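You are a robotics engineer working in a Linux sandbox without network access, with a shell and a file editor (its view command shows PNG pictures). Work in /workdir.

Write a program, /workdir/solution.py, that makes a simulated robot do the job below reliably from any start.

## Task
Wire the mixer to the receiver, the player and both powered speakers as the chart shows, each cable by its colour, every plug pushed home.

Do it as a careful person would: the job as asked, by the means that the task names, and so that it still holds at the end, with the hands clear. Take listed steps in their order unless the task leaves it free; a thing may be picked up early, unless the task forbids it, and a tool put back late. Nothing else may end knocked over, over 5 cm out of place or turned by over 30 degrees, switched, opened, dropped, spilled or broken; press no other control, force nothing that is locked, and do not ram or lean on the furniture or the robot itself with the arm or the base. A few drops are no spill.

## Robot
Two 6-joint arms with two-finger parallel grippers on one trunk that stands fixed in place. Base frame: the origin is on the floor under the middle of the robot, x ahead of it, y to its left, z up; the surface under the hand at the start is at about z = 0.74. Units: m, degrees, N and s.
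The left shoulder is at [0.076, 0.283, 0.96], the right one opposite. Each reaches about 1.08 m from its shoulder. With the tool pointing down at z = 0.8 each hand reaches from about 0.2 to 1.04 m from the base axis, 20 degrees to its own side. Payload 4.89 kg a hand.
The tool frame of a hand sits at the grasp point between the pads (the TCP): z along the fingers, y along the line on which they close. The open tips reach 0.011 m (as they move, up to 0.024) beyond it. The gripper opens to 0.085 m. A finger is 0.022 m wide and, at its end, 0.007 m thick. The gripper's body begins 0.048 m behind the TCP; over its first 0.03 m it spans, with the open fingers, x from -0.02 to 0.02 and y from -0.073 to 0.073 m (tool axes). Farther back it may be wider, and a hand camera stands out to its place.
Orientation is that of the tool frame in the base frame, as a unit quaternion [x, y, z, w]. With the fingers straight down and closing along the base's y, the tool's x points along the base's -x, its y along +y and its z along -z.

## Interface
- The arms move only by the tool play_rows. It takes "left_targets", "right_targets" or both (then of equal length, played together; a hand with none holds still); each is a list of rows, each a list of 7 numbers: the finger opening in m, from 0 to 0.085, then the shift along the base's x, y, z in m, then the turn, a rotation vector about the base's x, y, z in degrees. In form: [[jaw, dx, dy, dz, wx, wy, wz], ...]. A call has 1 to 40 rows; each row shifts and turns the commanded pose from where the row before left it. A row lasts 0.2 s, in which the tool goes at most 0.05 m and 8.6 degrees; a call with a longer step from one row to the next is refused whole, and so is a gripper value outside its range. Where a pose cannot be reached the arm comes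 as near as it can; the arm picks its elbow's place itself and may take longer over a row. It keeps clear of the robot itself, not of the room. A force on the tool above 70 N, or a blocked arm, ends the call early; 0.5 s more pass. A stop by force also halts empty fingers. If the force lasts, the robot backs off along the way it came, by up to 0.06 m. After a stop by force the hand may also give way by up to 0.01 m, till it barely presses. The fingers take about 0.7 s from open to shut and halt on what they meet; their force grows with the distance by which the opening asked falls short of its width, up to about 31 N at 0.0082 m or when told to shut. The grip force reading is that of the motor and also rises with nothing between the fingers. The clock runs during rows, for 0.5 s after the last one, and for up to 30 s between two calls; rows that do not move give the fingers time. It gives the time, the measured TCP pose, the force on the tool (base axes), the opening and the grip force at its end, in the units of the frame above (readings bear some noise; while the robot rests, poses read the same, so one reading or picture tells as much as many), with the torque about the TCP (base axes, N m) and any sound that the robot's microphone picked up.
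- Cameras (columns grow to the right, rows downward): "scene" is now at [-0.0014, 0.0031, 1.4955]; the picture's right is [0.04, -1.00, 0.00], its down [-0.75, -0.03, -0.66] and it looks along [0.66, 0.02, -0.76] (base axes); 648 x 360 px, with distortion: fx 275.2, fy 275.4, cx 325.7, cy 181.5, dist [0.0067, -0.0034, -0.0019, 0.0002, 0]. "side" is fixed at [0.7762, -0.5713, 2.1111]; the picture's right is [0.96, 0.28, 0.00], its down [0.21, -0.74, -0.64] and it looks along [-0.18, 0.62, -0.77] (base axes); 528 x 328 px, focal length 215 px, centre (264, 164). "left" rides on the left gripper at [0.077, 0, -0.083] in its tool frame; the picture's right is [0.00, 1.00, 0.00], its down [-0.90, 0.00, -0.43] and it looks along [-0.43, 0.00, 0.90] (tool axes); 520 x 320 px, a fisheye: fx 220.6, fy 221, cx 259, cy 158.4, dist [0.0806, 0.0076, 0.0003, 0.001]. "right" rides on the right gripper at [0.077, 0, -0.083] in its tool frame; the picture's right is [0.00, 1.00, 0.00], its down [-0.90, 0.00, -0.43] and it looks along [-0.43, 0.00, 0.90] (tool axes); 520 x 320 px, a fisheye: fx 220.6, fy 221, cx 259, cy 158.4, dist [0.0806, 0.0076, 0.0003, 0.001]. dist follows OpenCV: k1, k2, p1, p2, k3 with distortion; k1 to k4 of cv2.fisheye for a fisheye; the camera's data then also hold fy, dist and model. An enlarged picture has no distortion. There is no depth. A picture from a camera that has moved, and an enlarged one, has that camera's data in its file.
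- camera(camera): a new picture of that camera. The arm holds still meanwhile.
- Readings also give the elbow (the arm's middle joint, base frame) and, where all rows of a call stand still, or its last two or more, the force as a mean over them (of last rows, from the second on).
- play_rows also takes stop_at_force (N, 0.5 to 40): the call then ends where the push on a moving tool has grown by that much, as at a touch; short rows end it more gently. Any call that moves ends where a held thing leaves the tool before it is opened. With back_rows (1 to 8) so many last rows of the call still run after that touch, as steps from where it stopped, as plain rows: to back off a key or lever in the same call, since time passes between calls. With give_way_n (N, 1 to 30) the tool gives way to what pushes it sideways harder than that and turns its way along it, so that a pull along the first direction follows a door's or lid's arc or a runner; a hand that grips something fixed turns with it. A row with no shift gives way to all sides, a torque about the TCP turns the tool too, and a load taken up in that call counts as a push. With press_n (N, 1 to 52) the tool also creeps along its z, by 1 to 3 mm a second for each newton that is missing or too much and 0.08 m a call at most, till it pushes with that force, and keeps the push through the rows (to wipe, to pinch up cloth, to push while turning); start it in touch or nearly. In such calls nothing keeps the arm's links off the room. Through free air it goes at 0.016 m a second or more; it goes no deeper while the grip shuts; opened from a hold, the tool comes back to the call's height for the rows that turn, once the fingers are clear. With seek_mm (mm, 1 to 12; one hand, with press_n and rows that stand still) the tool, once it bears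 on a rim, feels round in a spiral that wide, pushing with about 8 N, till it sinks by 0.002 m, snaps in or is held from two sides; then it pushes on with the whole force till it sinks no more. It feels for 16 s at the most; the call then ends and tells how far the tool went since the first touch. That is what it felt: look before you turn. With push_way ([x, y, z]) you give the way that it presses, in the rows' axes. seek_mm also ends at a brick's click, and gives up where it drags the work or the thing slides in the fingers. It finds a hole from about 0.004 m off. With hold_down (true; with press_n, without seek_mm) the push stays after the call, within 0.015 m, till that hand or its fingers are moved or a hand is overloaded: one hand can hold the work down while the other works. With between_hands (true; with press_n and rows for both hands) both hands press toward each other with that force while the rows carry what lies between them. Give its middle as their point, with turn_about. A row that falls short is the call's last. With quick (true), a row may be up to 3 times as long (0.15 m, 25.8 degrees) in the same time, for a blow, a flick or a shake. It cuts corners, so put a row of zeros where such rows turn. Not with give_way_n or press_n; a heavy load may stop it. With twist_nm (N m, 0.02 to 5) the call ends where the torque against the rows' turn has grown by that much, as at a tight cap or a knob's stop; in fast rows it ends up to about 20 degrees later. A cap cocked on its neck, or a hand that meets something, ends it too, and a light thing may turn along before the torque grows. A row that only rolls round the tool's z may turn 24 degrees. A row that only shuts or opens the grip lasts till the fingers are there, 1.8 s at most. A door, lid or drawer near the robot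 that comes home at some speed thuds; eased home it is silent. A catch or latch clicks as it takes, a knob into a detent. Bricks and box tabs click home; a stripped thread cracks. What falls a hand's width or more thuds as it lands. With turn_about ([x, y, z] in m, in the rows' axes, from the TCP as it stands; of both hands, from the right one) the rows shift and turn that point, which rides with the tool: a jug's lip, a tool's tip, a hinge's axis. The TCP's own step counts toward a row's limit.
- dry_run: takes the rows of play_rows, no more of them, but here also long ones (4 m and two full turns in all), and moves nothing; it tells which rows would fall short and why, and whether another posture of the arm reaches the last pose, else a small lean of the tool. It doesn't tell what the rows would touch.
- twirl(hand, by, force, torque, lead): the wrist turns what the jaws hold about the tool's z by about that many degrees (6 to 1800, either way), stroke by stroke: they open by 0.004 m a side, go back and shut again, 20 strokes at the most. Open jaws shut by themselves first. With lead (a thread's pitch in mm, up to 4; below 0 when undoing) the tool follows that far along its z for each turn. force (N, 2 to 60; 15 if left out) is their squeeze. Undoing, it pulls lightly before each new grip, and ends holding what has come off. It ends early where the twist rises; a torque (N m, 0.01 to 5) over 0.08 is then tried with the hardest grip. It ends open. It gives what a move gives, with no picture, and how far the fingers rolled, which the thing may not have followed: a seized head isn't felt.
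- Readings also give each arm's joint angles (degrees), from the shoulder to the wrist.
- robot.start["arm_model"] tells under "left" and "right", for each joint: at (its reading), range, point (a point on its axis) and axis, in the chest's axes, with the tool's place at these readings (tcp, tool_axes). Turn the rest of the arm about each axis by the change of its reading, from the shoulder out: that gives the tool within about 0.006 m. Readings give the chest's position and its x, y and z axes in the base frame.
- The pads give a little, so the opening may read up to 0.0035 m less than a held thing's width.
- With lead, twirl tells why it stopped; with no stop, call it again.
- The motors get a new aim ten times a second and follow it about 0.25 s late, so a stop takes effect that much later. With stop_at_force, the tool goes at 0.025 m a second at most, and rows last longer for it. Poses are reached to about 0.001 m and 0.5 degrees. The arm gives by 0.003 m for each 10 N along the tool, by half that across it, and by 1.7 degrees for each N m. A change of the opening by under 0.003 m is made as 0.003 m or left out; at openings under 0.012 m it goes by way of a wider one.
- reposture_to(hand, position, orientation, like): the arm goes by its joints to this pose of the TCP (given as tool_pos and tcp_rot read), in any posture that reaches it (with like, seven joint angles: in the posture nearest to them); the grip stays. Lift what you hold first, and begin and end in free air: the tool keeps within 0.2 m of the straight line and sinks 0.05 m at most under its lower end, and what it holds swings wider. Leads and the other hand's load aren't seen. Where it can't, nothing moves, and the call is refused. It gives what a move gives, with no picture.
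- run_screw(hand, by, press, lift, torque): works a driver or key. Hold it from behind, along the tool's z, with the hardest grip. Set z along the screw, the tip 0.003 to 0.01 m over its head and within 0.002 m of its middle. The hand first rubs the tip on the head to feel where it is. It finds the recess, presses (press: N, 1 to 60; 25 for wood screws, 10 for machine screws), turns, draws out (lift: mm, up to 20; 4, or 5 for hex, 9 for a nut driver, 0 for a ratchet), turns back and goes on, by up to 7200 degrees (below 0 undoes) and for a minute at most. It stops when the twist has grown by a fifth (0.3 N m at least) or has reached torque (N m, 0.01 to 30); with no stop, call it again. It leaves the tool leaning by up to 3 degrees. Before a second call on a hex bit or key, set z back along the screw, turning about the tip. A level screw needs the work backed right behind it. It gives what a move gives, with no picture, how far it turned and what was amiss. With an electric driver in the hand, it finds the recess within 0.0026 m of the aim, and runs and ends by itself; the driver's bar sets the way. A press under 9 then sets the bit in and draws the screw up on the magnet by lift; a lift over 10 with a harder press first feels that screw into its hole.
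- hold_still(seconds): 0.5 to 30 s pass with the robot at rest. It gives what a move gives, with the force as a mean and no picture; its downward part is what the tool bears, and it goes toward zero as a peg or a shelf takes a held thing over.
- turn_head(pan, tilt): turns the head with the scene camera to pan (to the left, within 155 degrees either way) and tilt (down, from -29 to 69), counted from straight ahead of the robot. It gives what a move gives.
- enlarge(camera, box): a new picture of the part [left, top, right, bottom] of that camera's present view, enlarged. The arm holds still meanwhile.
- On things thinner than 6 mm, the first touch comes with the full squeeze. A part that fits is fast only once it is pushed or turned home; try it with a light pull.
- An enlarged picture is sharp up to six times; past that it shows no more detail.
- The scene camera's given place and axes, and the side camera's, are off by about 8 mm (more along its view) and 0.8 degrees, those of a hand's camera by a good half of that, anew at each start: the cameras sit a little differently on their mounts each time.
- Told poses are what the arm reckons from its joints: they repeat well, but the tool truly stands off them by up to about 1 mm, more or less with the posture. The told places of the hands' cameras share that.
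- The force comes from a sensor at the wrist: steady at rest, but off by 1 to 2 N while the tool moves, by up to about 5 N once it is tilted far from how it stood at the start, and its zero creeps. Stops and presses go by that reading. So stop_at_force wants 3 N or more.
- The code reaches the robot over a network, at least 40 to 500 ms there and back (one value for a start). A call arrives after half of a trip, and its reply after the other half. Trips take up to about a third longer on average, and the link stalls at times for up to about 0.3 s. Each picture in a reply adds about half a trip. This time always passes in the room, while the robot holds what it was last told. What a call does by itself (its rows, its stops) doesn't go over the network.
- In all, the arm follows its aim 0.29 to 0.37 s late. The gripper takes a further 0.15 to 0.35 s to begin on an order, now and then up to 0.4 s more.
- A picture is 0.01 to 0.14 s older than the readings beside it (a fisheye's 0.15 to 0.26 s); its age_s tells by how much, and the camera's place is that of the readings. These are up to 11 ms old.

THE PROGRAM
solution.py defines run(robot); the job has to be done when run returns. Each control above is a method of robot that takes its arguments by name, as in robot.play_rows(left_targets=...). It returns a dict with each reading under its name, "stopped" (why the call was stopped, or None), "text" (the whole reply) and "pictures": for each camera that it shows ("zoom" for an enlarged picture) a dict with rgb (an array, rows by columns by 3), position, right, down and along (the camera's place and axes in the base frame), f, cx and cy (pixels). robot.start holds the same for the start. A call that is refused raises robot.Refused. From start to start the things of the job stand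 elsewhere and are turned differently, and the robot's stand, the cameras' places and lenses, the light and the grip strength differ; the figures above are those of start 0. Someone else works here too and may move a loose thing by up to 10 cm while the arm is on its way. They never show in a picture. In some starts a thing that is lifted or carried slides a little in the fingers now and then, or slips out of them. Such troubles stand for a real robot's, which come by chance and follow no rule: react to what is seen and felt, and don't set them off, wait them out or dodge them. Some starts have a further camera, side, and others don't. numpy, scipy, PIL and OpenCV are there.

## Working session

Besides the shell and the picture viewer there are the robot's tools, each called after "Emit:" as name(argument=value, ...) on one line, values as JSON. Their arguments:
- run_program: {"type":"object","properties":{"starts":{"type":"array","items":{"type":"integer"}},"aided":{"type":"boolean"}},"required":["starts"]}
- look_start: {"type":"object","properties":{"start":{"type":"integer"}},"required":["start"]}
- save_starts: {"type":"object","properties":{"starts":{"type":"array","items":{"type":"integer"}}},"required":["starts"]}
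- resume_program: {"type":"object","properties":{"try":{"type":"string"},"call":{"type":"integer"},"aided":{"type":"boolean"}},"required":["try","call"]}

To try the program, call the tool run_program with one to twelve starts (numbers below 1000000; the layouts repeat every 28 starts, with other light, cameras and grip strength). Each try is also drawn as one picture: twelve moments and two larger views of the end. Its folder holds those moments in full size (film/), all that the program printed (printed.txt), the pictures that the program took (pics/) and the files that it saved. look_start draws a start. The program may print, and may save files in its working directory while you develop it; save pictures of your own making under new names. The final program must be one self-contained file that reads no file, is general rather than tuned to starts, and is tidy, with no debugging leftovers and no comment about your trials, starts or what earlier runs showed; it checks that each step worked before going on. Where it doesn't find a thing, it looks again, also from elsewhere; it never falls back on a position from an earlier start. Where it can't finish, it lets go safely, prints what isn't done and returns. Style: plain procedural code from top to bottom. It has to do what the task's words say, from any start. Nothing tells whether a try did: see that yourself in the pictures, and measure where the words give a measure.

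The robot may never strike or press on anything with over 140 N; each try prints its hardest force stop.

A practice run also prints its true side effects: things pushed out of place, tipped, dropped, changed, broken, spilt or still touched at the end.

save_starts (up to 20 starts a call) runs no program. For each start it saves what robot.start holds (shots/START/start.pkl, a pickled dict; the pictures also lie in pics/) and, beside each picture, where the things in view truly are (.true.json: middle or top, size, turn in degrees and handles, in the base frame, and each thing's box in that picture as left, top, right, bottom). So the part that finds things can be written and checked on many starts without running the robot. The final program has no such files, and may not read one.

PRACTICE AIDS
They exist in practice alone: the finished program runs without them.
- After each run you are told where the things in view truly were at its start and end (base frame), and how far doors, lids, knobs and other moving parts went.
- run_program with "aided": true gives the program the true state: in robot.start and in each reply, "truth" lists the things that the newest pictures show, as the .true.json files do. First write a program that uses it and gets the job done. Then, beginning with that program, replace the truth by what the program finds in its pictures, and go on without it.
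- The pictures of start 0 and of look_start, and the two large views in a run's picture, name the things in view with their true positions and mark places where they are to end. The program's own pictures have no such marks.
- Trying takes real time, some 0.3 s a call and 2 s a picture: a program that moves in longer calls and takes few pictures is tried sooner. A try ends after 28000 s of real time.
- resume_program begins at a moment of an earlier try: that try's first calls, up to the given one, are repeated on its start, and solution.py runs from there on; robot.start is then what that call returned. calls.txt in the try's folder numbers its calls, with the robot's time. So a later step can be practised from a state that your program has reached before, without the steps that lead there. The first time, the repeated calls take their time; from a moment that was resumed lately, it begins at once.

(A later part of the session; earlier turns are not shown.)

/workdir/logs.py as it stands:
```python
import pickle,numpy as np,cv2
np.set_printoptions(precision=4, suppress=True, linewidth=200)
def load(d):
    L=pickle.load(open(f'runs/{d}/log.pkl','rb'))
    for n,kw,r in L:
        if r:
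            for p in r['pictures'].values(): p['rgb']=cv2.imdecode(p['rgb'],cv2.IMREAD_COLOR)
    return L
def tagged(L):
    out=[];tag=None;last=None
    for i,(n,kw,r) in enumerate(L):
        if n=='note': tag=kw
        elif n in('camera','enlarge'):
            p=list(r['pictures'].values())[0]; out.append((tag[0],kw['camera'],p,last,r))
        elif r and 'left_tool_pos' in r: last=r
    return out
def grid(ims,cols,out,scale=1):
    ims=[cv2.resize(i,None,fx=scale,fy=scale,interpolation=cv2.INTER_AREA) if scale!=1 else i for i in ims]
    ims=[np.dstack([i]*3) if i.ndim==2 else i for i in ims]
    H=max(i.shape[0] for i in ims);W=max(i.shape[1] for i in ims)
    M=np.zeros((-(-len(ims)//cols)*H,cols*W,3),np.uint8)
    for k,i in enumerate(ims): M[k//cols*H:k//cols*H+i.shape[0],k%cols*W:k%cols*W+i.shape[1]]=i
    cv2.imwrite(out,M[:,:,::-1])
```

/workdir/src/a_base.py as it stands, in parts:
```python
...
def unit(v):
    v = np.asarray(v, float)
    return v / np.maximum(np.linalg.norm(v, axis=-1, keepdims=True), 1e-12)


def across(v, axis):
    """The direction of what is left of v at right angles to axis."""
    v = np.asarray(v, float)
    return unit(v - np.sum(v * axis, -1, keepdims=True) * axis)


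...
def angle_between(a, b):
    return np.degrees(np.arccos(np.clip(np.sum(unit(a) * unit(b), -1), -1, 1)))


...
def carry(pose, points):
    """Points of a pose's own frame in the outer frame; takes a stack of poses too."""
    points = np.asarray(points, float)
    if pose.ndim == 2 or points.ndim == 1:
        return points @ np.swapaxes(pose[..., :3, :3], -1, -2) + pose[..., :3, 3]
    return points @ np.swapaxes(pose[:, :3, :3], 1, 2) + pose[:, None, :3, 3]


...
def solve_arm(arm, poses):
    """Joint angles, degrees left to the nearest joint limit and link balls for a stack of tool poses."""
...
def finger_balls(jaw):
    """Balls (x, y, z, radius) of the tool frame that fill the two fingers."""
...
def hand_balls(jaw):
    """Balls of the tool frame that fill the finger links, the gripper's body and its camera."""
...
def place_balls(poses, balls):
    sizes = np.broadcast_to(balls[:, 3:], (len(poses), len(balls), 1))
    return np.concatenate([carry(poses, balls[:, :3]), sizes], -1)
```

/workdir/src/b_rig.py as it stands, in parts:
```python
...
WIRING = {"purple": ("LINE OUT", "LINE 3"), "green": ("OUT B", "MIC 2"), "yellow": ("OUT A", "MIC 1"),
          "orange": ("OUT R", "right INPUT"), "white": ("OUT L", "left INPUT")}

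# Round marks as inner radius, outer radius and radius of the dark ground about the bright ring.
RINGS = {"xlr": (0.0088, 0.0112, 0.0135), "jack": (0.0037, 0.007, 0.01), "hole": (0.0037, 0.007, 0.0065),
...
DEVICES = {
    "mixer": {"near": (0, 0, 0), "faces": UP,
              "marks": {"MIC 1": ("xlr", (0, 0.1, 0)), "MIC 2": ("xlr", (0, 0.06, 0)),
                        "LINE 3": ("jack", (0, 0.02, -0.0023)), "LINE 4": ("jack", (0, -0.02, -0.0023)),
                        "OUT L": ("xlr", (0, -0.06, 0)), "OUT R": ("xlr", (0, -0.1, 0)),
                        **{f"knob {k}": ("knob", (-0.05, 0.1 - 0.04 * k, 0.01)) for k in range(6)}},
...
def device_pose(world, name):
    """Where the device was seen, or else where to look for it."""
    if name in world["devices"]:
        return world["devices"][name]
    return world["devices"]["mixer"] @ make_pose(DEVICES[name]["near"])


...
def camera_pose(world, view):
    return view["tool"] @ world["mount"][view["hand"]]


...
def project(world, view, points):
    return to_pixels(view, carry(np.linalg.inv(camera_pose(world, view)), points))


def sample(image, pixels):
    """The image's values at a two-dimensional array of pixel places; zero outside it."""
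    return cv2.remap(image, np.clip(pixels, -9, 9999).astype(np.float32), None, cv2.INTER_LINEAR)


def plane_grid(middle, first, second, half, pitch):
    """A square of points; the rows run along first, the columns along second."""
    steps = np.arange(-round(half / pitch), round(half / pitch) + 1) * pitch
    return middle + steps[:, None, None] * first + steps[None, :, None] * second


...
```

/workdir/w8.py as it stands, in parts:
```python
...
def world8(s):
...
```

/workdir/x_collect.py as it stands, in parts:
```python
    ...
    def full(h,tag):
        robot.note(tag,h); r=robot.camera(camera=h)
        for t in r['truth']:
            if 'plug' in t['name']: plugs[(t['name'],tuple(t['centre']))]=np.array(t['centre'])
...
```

```bash
cd /workdir && cat > src/c_room.py <<'E'


# ---------------------------------------------------------------- free space

def solid_boxes(world):
    """Lower and upper corners, in the mixer's frame, of the table, the chart and the devices."""
    back = np.linalg.inv(world["devices"]["mixer"])
    boxes = [((-0.175, -0.9, -0.8), (0.6, 0.9, -MIXER_HEIGHT)), ((0.34, -0.3, -0.1), (0.6, 0.3, 0.42))]
    for name, device in DEVICES.items():
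        place = (back @ device_pose(world, name))[:3, 3]
        boxes += [place + box for box in np.array(device["boxes"])]
    return np.array(boxes, np.float32)


def gap_to_solids(world, balls):
    """The distance from each ball (x, y, z, radius) to the nearest solid; below zero inside one."""
    points = carry(np.linalg.inv(world["devices"]["mixer"]), balls[..., :3]).astype(np.float32)
    x, y, z = np.moveaxis(points, -1, 0).copy()
    gap = np.full(x.shape, 9, np.float32)
    for low, high in solid_boxes(world):
        a, b, c = (np.maximum(low[k] - v, v - high[k]) for k, v in enumerate((x, y, z)))
        outside = np.sqrt(np.maximum(a, 0) ** 2 + np.maximum(b, 0) ** 2 + np.maximum(c, 0) ** 2)
        gap = np.minimum(gap, outside + np.minimum(np.maximum(np.maximum(a, b), c), 0))
    return gap - balls[..., 3]


def gap_to_balls(balls, others):
    """The distance from each ball to the nearest of the others."""
    if not len(others):
        return np.full(balls.shape[:-1], 9.0)
    distance, nearest = cKDTree(others[:, :3]).query(balls[..., :3], distance_upper_bound=0.2)
    return np.minimum(distance, 9) - np.r_[others[:, 3], 0][nearest] - balls[..., 3]


def as_balls(points, radius):
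    return np.concatenate([points, np.broadcast_to(radius, points.shape[:-1])[..., None]], -1)


def arm_balls(world, hand, poses, jaw):
    """Balls that fill an arm and its hand at each of a stack of tool poses."""
    own = np.concatenate([finger_balls(jaw), hand_balls(jaw)])
    return np.concatenate([place_balls(poses, own), solve_arm(world["arms"][hand], poses)[2]], 1)


def line_is_free(world, eyes, points, balls):
    """Whether no solid and none of the balls stands between the eyes and the points."""
    back = np.linalg.inv(world["devices"]["mixer"])
    start = carry(back, eyes)
    way = carry(back, points) - start + 1e-9
    free = np.ones(way.shape[:-1], bool)
    for low, high in solid_boxes(world):
        a, b = (low + 0.002 - start) / way, (high - 0.002 - start) / way
        free &= np.maximum(np.minimum(a, b).max(-1), 0) > np.minimum(np.maximum(a, b).min(-1), 1)
    for middle, radius in zip(carry(back, balls[:, :3]), balls[:, 3]):
        share = np.clip(np.sum((middle - start) * way, -1) / np.sum(way * way, -1), 0, 1)
        free &= np.linalg.norm(start + share[..., None] * way - middle, axis=-1) > radius
    return free


def in_sight(world, view, points):
    """Whether the points lie in the picture, hidden neither by a device nor by an arm."""
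    eye, pixels = camera_pose(world, view)[:3, 3], project(world, view, points)
    inside = np.all((pixels > 1) & (pixels < np.array(view["rgb"].shape[1::-1]) - 2), -1)
    balls = view["arms"][np.linalg.norm(view["arms"][:, :3] - eye, axis=1) > 0.045]
    return inside & line_is_free(world, eye, points, balls)
E
sed -i 's/^# Round marks as inner/MIXER_HEIGHT = 0.049\n\n# Round marks as inner/' src/b_rig.py
cat > src/d_plugs.py <<'E'


# ---------------------------------------------------------------- seeing cables and plugs

def outline(sides, arcs):
    """Edge points of a plug: distance from the tip, radius, angle round the axis from the
    viewer's side, the outward normal along the axis and across it, and 1 where it is coloured."""
    rows = []
    for front, back, front_radius, back_radius, coloured in sides:
        normal = unit([back_radius - front_radius, back - front])
        count = round((back - front) / 3)
        for share in (np.arange(count) + 0.5) / count:
            rows += [(front + share * (back - front), front_radius + share * (back_radius - front_radius),
                      angle, *normal, coloured) for angle in (-90, 90)]
    for place, radius, forward, coloured, count in arcs:
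        rows += [(place, radius, angle, forward, 0, coloured) for angle in np.linspace(-55, 55, count)]
    return np.array(rows) * [0.001, 0.001, np.pi / 180, 1, 1, 1]


# Distances run from the tip: to the middle of the coloured body, and as far as the socket takes it.
XLR = {"length": 0.052, "middle": 0.028, "depth": 0.015, "radius": 0.0095,
       "shape": np.array([(4, 8.5), (9, 8.5), (14, 9), (19, 9.5), (24, 9.5), (29, 9.5), (34, 9.5), (39, 8),
                          (44, 6), (49, 5.5)]) / 1000,
       "outline": outline([(0, 15, 8.25, 8.25, 0), (17, 21, 9.5, 9.5, 1), (21, 36, 8.75, 8.25, 1),
                           (36, 42, 8.25, 5.25, 1), (42, 52, 5.25, 4.5, 1)],
                          [(0, 8.25, 1, 0, 5), (17, 9, 1, 1, 7)])}
JACK = {"length": 0.07, "middle": 0.045, "depth": 0.029, "radius": 0.007,
        "shape": np.array([(3, 3.2), (9, 3.2), (15, 3.2), (21, 3.2), (27, 3.2), (34, 7), (39, 7), (45, 7), (51, 7),
                           (56, 7), (65, 4.5)]) / 1000,
        "outline": outline([(3, 27, 3.2, 3.2, 0), (30, 60, 7, 7, 1), (63, 69, 4.3, 3.7, 0)],
                           [(1, 2, 1, 0, 2), (30, 7, 1, 1, 6), (60, 7, -1, 1, 6)])}
KIND = {colour: JACK if colour == "purple" else XLR for colour in WIRING}
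CABLE_RADIUS = 0.0025


def plug_middle(plug):
    return plug["tip"] - KIND[plug["colour"]]["middle"] * plug["axis"]


def plug_balls(plugs):
    balls = [np.zeros((0, 4))]
    for plug in plugs:
        back, radius = KIND[plug["colour"]]["shape"].T
        balls.append(as_balls(plug["tip"] - back[:, None] * plug["axis"], radius))
    return np.concatenate(balls)


def ramp(value, low, high):
    return np.clip((value - low) / (high - low), 0, 1)


def colour_maps(world, view):
    """For each cable colour, and for grey, how well each pixel fits it, from 0 to 1."""
    if "maps" not in view:
        rgb = cv2.GaussianBlur(view["rgb"], (0, 0), 0.7) * world["gains"][view["hand"]]
        most, least = rgb.max(-1), rgb.min(-1)
        red, green, blue = np.moveaxis(rgb, -1, 0) / (most + 10)
        grey = ramp((most - least) / (most + 10), 0.29, 0.15)
        width = int(0.03 * view["scale"]) | 1
        ground = cv2.morphologyEx(least, cv2.MORPH_OPEN, np.ones((width, width), np.uint8))
        view["shade"] = np.log(rgb[..., ::2] + 20)
        view["maps"] = {
            "purple": ramp(np.minimum(red, blue) - green, 0.04, 0.16),
            "green": ramp(green - np.maximum(red, blue), 0.05, 0.25),
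            "yellow": ramp(green - blue, 0.3, 0.44) * ramp(np.abs(red - green - 0.12), 0.22, 0.14),
            "orange": ramp(red - green, 0.28, 0.39) * ramp(green - blue, 0.1, 0.18),
            "white": grey * ramp(least / np.percentile(most, 97), 0.3, 0.5) * ramp(ground / (least + 1), 0.9, 0.72),
            "grey": np.maximum(grey, ramp(blue - red, 0, 0.05) * ramp(blue - red, 0.45, 0.35))}
    return view["maps"]


def trace_cables(world, views, middle, reach, pitch=0.0035):
    """For each colour the points about middle that have it in all pictures that show them."""
    table = world["devices"]["mixer"][2, 3] - MIXER_HEIGHT
    steps = np.arange(-reach, reach, pitch)
    heights = np.arange(table + CABLE_RADIUS, min(table + 0.3, middle[2] + reach), pitch)
    points = np.stack(np.meshgrid(middle[0] + steps, heights, middle[1] + steps, indexing="ij"), -1)
    points = points[..., [0, 2, 1]].reshape(-1, len(steps), 3)
    labels = []
    for view in views:
        maps = np.array([colour_maps(world, view)[colour] for colour in WIRING])
        label = np.where(maps.max(0) > 0.5, maps.argmax(0) + 1, 0).astype(np.uint8)
        label = np.where(label, label, cv2.dilate(label, np.ones((int(0.003 * view["scale"]) | 1,) * 2)))
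        pixels = np.clip(project(world, view, points), -9, 9999).astype(np.float32)
        labels.append(cv2.remap(label, pixels, None, cv2.INTER_NEAREST))
    likely = np.count_nonzero(labels, axis=0) >= 2
    points, labels = points[likely], np.array(labels)[:, likely]
    seen = np.array([in_sight(world, view, points) for view in views])
    possible = ~np.any(seen & (labels == 0), 0) & (gap_to_solids(world, as_balls(points, 0.001)) > 0)
    return {colour: points[possible & (np.sum(seen & (labels == k + 1), 0) >= 2)] for k, colour in enumerate(WIRING)}


def edge_points(world, view, colour, tips, axes):
    """The outlines of plugs as this camera sees them: points and their outward directions."""
    back, radius, angle, forward, outward, _ = KIND[colour]["outline"].T[:, :, None]
    sight = unit(camera_pose(world, view)[:3, 3] - tips + KIND[colour]["middle"] * axes)
    near = across(sight, axes)
    slant = np.maximum(np.sum(near * sight, 1), 0.4)[:, None, None]
    radial = np.cos(angle) * near[:, None] + np.sin(angle) * np.cross(axes, near)[:, None]
    return (tips[:, None] - back * axes[:, None] + radius * radial, forward * axes[:, None] / slant + outward * radial)


def edge_fit(world, view, colour, tips, axes, gap):
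    """How well each outline point of each plug lies on an edge of the right sort, within gap."""
    maps = colour_maps(world, view)
    if view.get("layers for") != colour:
        view["layers for"], view["layers"] = colour, np.dstack([maps[colour], maps["grey"], view["shade"]])
    points, normals = edge_points(world, view, colour, tips, axes)
    gap = max(gap, 1.2 / view["scale"])
    inner, outer = (sample(view["layers"], project(world, view, points + way * gap * normals)) for way in (-1, 1))
    contrast = np.abs(inner[..., 2] - outer[..., 2]) + np.abs(inner[..., 3] - outer[..., 3])
    contrast /= contrast + 0.4
    return np.where(KIND[colour]["outline"][:, 5], inner[..., 0] * (0.7 + 0.4 * contrast) - 0.6 * outer[..., 0],
                    contrast * (0.4 + 0.6 * inner[..., 1]))


def fit_plug(world, views, plug, shift, tilt, cost=None):
    """The plug near the given one (within about shift in m and tilt in degrees) that fits the pictures best."""
    colour, middle, axis = plug["colour"], plug_middle(plug), plug["axis"]
    reach, chance = KIND[colour]["middle"], np.random.default_rng(0)

    def shown():
        tip = (middle + reach * axis)[None]
        return [in_sight(world, view, edge_points(world, view, colour, tip, axis[None])[0][0]) for view in views]

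    weights = shown()
    spread = np.diag([shift] * 3 + [np.radians(tilt)] * 3) ** 2
    for gap in np.geomspace(min(shift, 0.003), 0.0004, 12):
        trials = np.r_[middle, axis] + chance.normal(size=(240, 6)) @ np.linalg.cholesky(spread + 1e-12 * np.eye(6)).T
        trials[:, 3:] = unit(trials[:, 3:])
        tips = trials[:, :3] + reach * trials[:, 3:]
        score = sum(edge_fit(world, view, colour, tips, trials[:, 3:], gap) @ weight
                    for view, weight in zip(views, weights))
        if cost:
            score = score - cost(tips, trials[:, 3:])
        best = trials[np.argsort(score)[-24:]]
        spread = 0.25 * spread + 0.75 * np.cov(best.T)
        middle, axis = best[:, :3].mean(0), unit(best[:, 3:].mean(0))
    tip, weights = middle + reach * axis, shown()
    score = sum(edge_fit(world, view, colour, tip[None], axis[None], 0.0012)[0] @ weight
                for view, weight in zip(views, weights))
    return {**plug, "tip": tip, "axis": axis, "quality": score / (np.sum(weights) + 8)}


def find_plugs(world, views, colour, cable):
    """The plugs of one colour along a traced cable, the surest first."""
    if not len(cable):
        return []
    kind, thickness = KIND[colour], []
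    for view in views:
        mask = (cv2.GaussianBlur(colour_maps(world, view)[colour], (0, 0), 0.001 * view["scale"]) > 0.4)
        depth = cv2.distanceTransform(mask.astype(np.uint8), cv2.DIST_L2, 5)
        pixels = ndimage.map_coordinates(depth, project(world, view, cable).T[::-1], order=1)
        thickness.append(pixels * carry(np.linalg.inv(camera_pose(world, view)), cable)[:, 2] / view["focal"][0])
    bulk = np.sum(thickness, 0) * (np.sort(thickness, 0)[-2] > 0.0042)
    axes, found = unit(np.random.default_rng(0).normal(size=(1200, 3))), []
    while bulk.max() > 0 and len(found) < 8:
        middle = cable[np.argmax(bulk)]
        bulk[np.linalg.norm(cable - middle, axis=1) < 0.014] = 0
        tips = middle + (kind["middle"] + np.resize([-0.005, 0, 0.005], len(axes)))[:, None] * axes
        best = np.argmax(sum(edge_fit(world, view, colour, tips, axes, 0.0035).sum(1) for view in views))
        plug = fit_plug(world, views, {"colour": colour, "tip": tips[best], "axis": axes[best]}, 0.003, 9)
        if plug["quality"] > 0.6:
            bulk[gap_to_balls(as_balls(cable, 0.003), plug_balls([plug])) < 0] = 0
        found.append(plug)
    plugs = []
    for plug in sorted(found, key=lambda plug: -plug["quality"]):
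        if plug["quality"] > 0.25 and gap_to_balls(plug_balls([plug]), plug_balls(plugs)).min() > -0.006:
            plugs.append(plug)
    return plugs
E
cat > draw.py <<'E'
def draw(world,v,plugs=(),cables=None,maps=None):
    im=np.clip(v['rgb'],0,255).astype(np.uint8).copy()
    if maps: im=np.dstack([(colour_maps(world,v)[maps]*255).astype(np.uint8)]*3).copy()
    CC={'purple':(255,0,255),'green':(0,255,0),'yellow':(255,255,0),'orange':(255,60,0),'white':(0,255,255)}
    for c,P in (cables or {}).items():
        for u in np.round(project(world,v,P)).astype(int):
            if 0<=u[0]<im.shape[1] and 0<=u[1]<im.shape[0]: im[u[1],u[0]]=CC[c]
    for p in plugs:
        U=project(world,v,edge_points(world,v,p['colour'],p['tip'][None],p['axis'][None])[0][0])
        if np.abs(U).max()>5000: continue
        for u in U: cv2.circle(im,tuple(np.round(u*16).astype(int)),16,(255,0,0),-1,shift=4)
        if 'quality' in p: cv2.putText(im,'%.2f'%p['quality'],tuple(U[0].astype(int)+[6,-6]),0,0.45,(0,255,255),1)
    return im
E
cat > t3.py <<'E'
__name__='x'
exec(open('w8.py').read()+open('draw.py').read())
import time
prof={'x':[],'j':[]}
for s in (0,8,19,24):
    world,V,P,S,m=world8(s)
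    for v in V: v['arms']=np.concatenate([arm_balls(world,h,T[None],j)[0] for h,(T,j) in v['hands'].items()])
    for p in P:
        vs=[v for v in V if v['tag']=='pair '+p['colour']]
        for v in vs: v['scale']=v['focal'][0]/carry(np.linalg.inv(camera_pose(world,v)),p['tip'])[2]
        t=time.time(); q=fit_plug(world,vs,p,0.003,6)
        print(s,p['name'],len(vs),round(q['quality'],2),(plug_middle(q)-plug_middle(p))*1000,round((plug_middle(q)-plug_middle(p))@p['axis']*1000,1),q['axis'],angle_between(p['axis'],q['axis']).round(1),round(time.time()-t,2))
        for v in vs:
            e=unit(camera_pose(world,v)[:3,3]-plug_middle(q))
            if abs(e@q['axis'])<0.2 and in_sight(world,v,plug_balls([q])[:,:3]).all():
                q1=fit_plug(world,[v],q,0.001,1)
                g=plane_grid(q1['tip']-0.035*q1['axis'],np.cross(q1['axis'],across(e,q1['axis'])),-q1['axis'],0.045,0.00005)[600:1200]
                if p['colour'] in('purple','yellow','orange'): prof['j' if p['colour']=='purple' else 'x'].append(sample(v['rgb'],project(world,v,g)))
ims=[]
for k in prof:
    im=np.median(prof[k],0).astype(np.uint8); print(len(prof[k]))
    for s_ in range(-5,80):
        for r in range(-12,13):
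            cv2.circle(im,(200+20*s_,300+20*r),2 if s_%5==0 and r%5==0 else 0,(0,255,255),-1)
    ims.append(im)
grid(ims,1,'v/m1.png')
E
python3 t3.py
```

```text
0 white female plug 4 0.64 [ 1.3682 -0.1968  0.6364] -0.5 [-0.193   0.9805 -0.0364] 2.2 0.25
0 white male plug 4 0.6 [0.6078 0.3578 0.5787] 0.2 [-0.1941  0.9806 -0.0285] 2.0 0.09
0 orange female plug 4 0.61 [ 0.5467 -0.0871  1.3497] -0.2 [-0.3722  0.9281 -0.0062] 2.8 0.26
0 orange male plug 4 0.62 [ 0.5326 -0.405   1.3338] -0.6 [-0.3846  0.9227 -0.0248] 1.5 0.09
0 yellow female plug 4 0.74 [-0.8326  0.0809  1.2709] 0.0 [-0.1198 -0.9924 -0.0282] 1.6 0.23
0 yellow male plug 4 0.72 [-0.3214  0.5253  0.8665] -0.5 [-0.1234 -0.992  -0.0246] 1.4 0.09
0 green female plug 4 0.63 [-0.346   0.0528  0.9941] 0.1 [-0.4804 -0.8769 -0.018 ] 1.5 0.24
0 green male plug 4 0.73 [-0.1411  0.2829  0.6491] -0.1 [-0.4484 -0.8931  0.036 ] 2.9 0.09
0 purple jack plug 4 0.62 [-0.6213  0.4719  1.4466] -0.4 [-0.1522 -0.9884  0.0015] 0.2 0.25
0 purple jack plug 4 0.68 [-0.1393  0.6684  0.5962] -0.6 [-0.1528 -0.9882  0.0056] 0.4 0.11
8 white female plug 4 0.62 [ 0.5526 -0.2858 -1.6653] -0.5 [-0.3323  0.943  -0.0163] 1.0 0.21
8 white male plug 4 0.66 [ 0.2931 -0.257  -1.1126] -0.3 [-0.3266  0.945  -0.0179] 1.0 0.09
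8 orange female plug 4 0.58 [ 0.3679  0.5347 -0.1933] 0.4 [-0.2057  0.9784 -0.0209] 1.3 0.21
8 orange male plug 4 0.58 [-0.0024  0.3944 -0.2537] 0.4 [-0.1989  0.9796 -0.029 ] 1.8 0.09
8 yellow female plug 4 0.58 [0.6272 0.9165 0.4573] -1.0 [-0.091  -0.9904 -0.1039] 2.2 0.22
8 yellow male plug 4 0.58 [0.1239 0.9801 0.9355] -1.0 [-0.035  -0.9969 -0.0706] 1.7 0.09
8 green female plug 4 0.69 [ 0.6621 -0.4818  0.6295] 0.7 [ 0.3165 -0.9481 -0.0313] 2.4 0.21
8 green male plug 4 0.7 [ 0.3542 -0.5098  0.4807] 0.6 [ 0.2944 -0.9554 -0.0221] 1.3 0.09
8 purple jack plug 4 0.69 [0.7847 0.2397 0.5746] -0.8 [-0.7542 -0.6553 -0.0428] 2.6 0.24
8 purple jack plug 4 0.61 [0.7949 0.434  0.4288] -0.9 [-0.7586 -0.6481 -0.0679] 1.0 0.11
19 white female plug 4 0.6 [-0.2388 -0.001   1.3212] 0.1 [-0.2367  0.9715 -0.0109] 1.1 0.22
19 white male plug 4 0.63 [-0.5842 -0.2557  1.6774] -0.1 [-0.2417  0.97   -0.0258] 1.6 0.09
19 orange female plug 4 0.74 [-0.3073  0.6498  0.7022] 0.3 [0.6067 0.7949 0.0039] 1.0 0.22
19 orange male plug 4 0.57 [-0.5028  0.0971  0.9187] -0.2 [ 0.61    0.7924 -0.0038] 0.7 0.1
19 yellow female plug 4 0.76 [0.0521 0.1042 0.1781] -0.1 [-0.2785 -0.9523  0.1252] 2.9 0.22
19 yellow male plug 4 0.74 [-0.2026 -0.2344  0.4085] 0.2 [ 0.0453 -0.9967  0.0677] 2.3 0.1
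19 green female plug 4 0.77 [ 0.3353 -0.4818  0.933 ] 0.5 [ 0.2003 -0.9797 -0.0066] 0.8 0.22
19 green male plug 4 0.76 [-0.227  -0.4598  1.0022] 0.4 [ 0.3177 -0.9482 -0.0043] 0.7 0.09
19 purple jack plug 4 0.71 [-0.1088  0.2781  0.3069] -0.3 [-0.0487 -0.9988  0.0076] 0.8 0.22
19 purple jack plug 4 0.64 [0.0516 0.3498 0.0966] -0.4 [-0.0468 -0.9988  0.0121] 1.0 0.1
24 white female plug 4 0.6 [ 0.6106 -0.6576  0.6743] -0.8 [-0.3613  0.9319 -0.0328] 2.2 0.21
24 white male plug 4 0.56 [ 0.1534 -1.196   0.6346] -1.2 [-0.3886  0.9212 -0.0203] 1.3 0.09
24 orange female plug 4 0.65 [ 0.6373 -0.1923 -0.2898] -0.2 [ 0.0285  0.9978 -0.0603] 2.0 0.21
24 orange male plug 4 0.62 [0.2502 0.0464 0.1804] 0.0 [-0.1844  0.9828 -0.0082] 1.3 0.09
24 yellow female plug 4 0.74 [ 0.3198 -0.0864  0.2497] -0.0 [-0.2653 -0.9637 -0.0304] 2.3 0.21
24 yellow male plug 4 0.74 [ 0.5833 -0.5493  0.0214] 0.4 [-0.2594 -0.9655 -0.0228] 2.3 0.09
24 green female plug 4 0.55 [-1.173   0.8624  0.6859] 1.2 [-0.7413 -0.6519  0.1598] 44.2 0.21
24 green male plug 4 0.63 [-0.3298 -0.2457  0.8161] 0.4 [-0.5385 -0.8424  0.0222] 1.2 0.09
24 purple jack plug 4 0.68 [0.4277 0.7341 0.3112] -0.7 [ 0.0238 -0.9991  0.0362] 2.5 0.22
24 purple jack plug 4 0.69 [0.2686 0.7602 0.9008] -0.8 [ 0.0104 -0.9993  0.0367] 2.2 0.1
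11
4
```

View /workdir/v/m1.png

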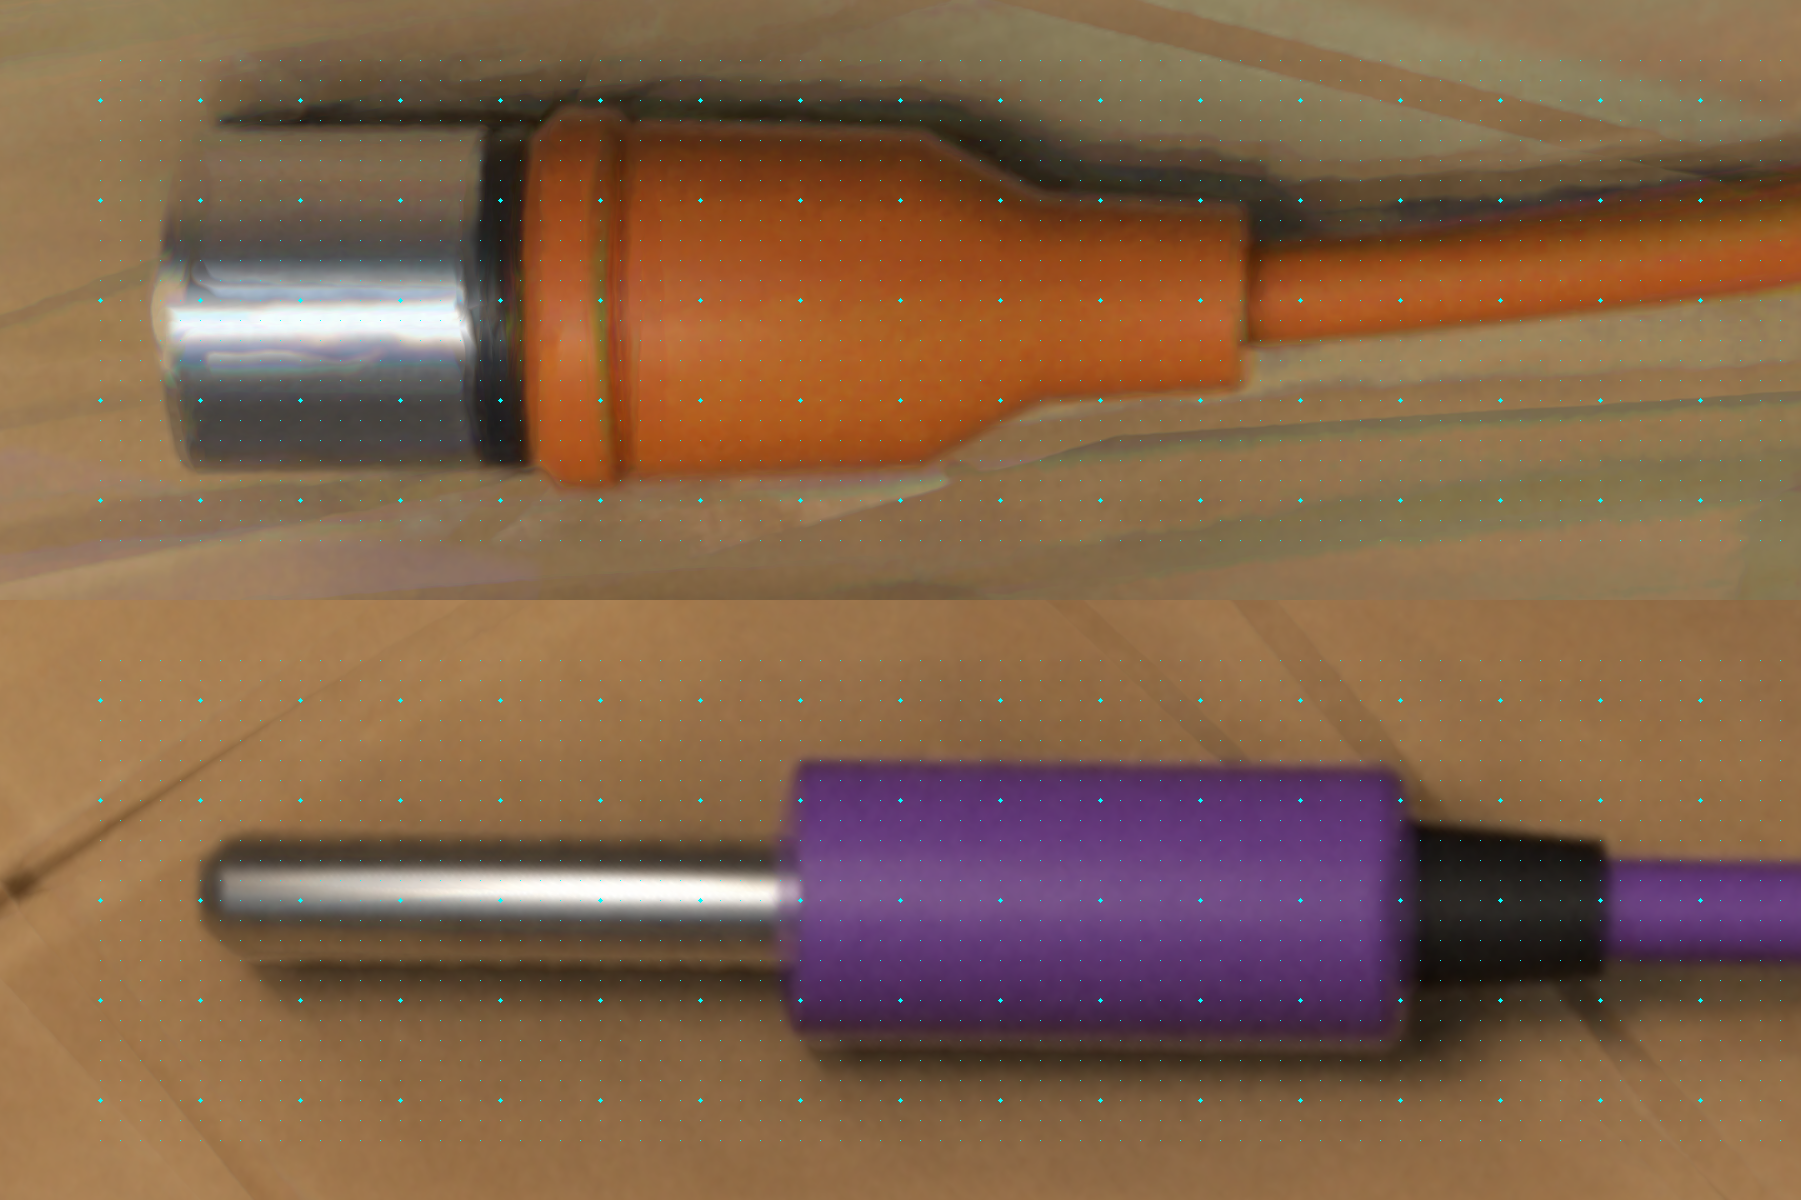

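```bash
cd /workdir && python3 - <<'E'
s=open('src/d_plugs.py').read()
s=s.replace("""[(0, 15, 8.25, 8.25, 0), (17, 21, 9.5, 9.5, 1), (21, 36, 8.75, 8.25, 1),
                           (36, 42, 8.25, 5.25, 1), (42, 52, 5.25, 4.5, 1)],
                          [(0, 8.25, 1, 0, 5), (17, 9, 1, 1, 7)]""","""[(0, 17, 8.5, 8.5, 0), (18, 21, 9.5, 9.5, 1), (21.5, 36.5, 8.9, 8.3, 1),
                           (36.5, 42, 8.3, 5.3, 1), (42, 52, 5.3, 4.6, 1)],
                          [(0, 8.5, 1, 0, 5), (17, 8.8, 1, 1, 7)]""")
s=s.replace("(30, 60, 7, 7, 1), (63, 69, 4.3, 3.7, 0)","(30, 60, 6.9, 6.7, 1), (63, 69, 4, 3.4, 0)").replace("(30, 7, 1, 1, 6), (60, 7, -1, 1, 6)","(30, 6.7, 1, 1, 6), (60, 6.3, -1, 1, 6)")
open('src/d_plugs.py','w').write(s)
E
cat > t4.py <<'E'
__name__='x'
exec(open('w8.py').read()+open('draw.py').read())
world,V,P,S,m=world8(19)
ims=[]
for v in [v for v in V if v['tag'] in('wide','chart')]+[v for v in V if v['tag'] in('survey','front')][1::2]:
    k=1.0 if v['fisheye'] is None else 1.25
    im=cv2.resize(draw(world,v),None,fx=k,fy=k); im=(255*(im/255.)**0.7).astype(np.uint8)
    for lo,hi in solid_boxes(world):
        C=np.array(list(itertools.product(*zip(lo,hi))))
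        for i in range(8):
            for j in (1,2,4):
                if not i&j:
                    X=carry(world['devices']['mixer'],np.linspace(C[i],C[i|j],150))
                    for u in (project(world,v,X)*k).round().astype(int):
                        if 0<=u[0]<im.shape[1] and 0<=u[1]<im.shape[0]: im[u[1],u[0]]=(0,255,0)
    ims.append(im)
grid(ims,3,'v/m1.png')
E
python3 t4.py; grep -h -E "heard|stopped|went since" runs/00[4-7]_start0/printed.txt | cut -c1-300 | sort | uniq | head -20
```

```text
    None | ['heard: pop'] [0.5613, 0.134, 0.8282] F [0.5, 1.3, 1.1] T [-0.26, -0.34, -0.16] w 0.0173 30.9
    None | ['heard: pop'] [0.5652, 0.1437, 0.8255] F [-1.4, 0.9, -3.0] T [-0.29, -0.37, 0.06] w 0.0173 30.7
    stopped in row 3 (left hand): it sank and bears again, or is held from two sides; the commanded pose is now the measured one | ['the left tool went since the first touch: [-0.0006, 0.0027, -0.0198]', 'heard: snap', 'stopped in row 3 (left hand): it sank and bears again, or is held from two sides
    stopped in row 3 (left hand): it sank and bears again, or is held from two sides; the commanded pose is now the measured one | ['the left tool went since the first touch: [-0.001, 0.0, -0.0175]', 'heard: snap', 'stopped in row 3 (left hand): it sank and bears again, or is held from two sides; th
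    stopped in row 3 (left hand): it sank and bears again, or is held from two sides; the commanded pose is now the measured one | ['the left tool went since the first touch: [0.0015, 0.0016, -0.0144]', 'heard: snap', 'stopped in row 3 (left hand): it sank and bears again, or is held from two sides;
    stopped in row 3 (left hand): it sank and bears again, or is held from two sides; the commanded pose is now the measured one | ['the left tool went since the first touch: [0.0035, 0.0019, -0.0098]', 'stopped in row 3 (left hand): it sank and bears again, or is held from two sides; the commanded 
```

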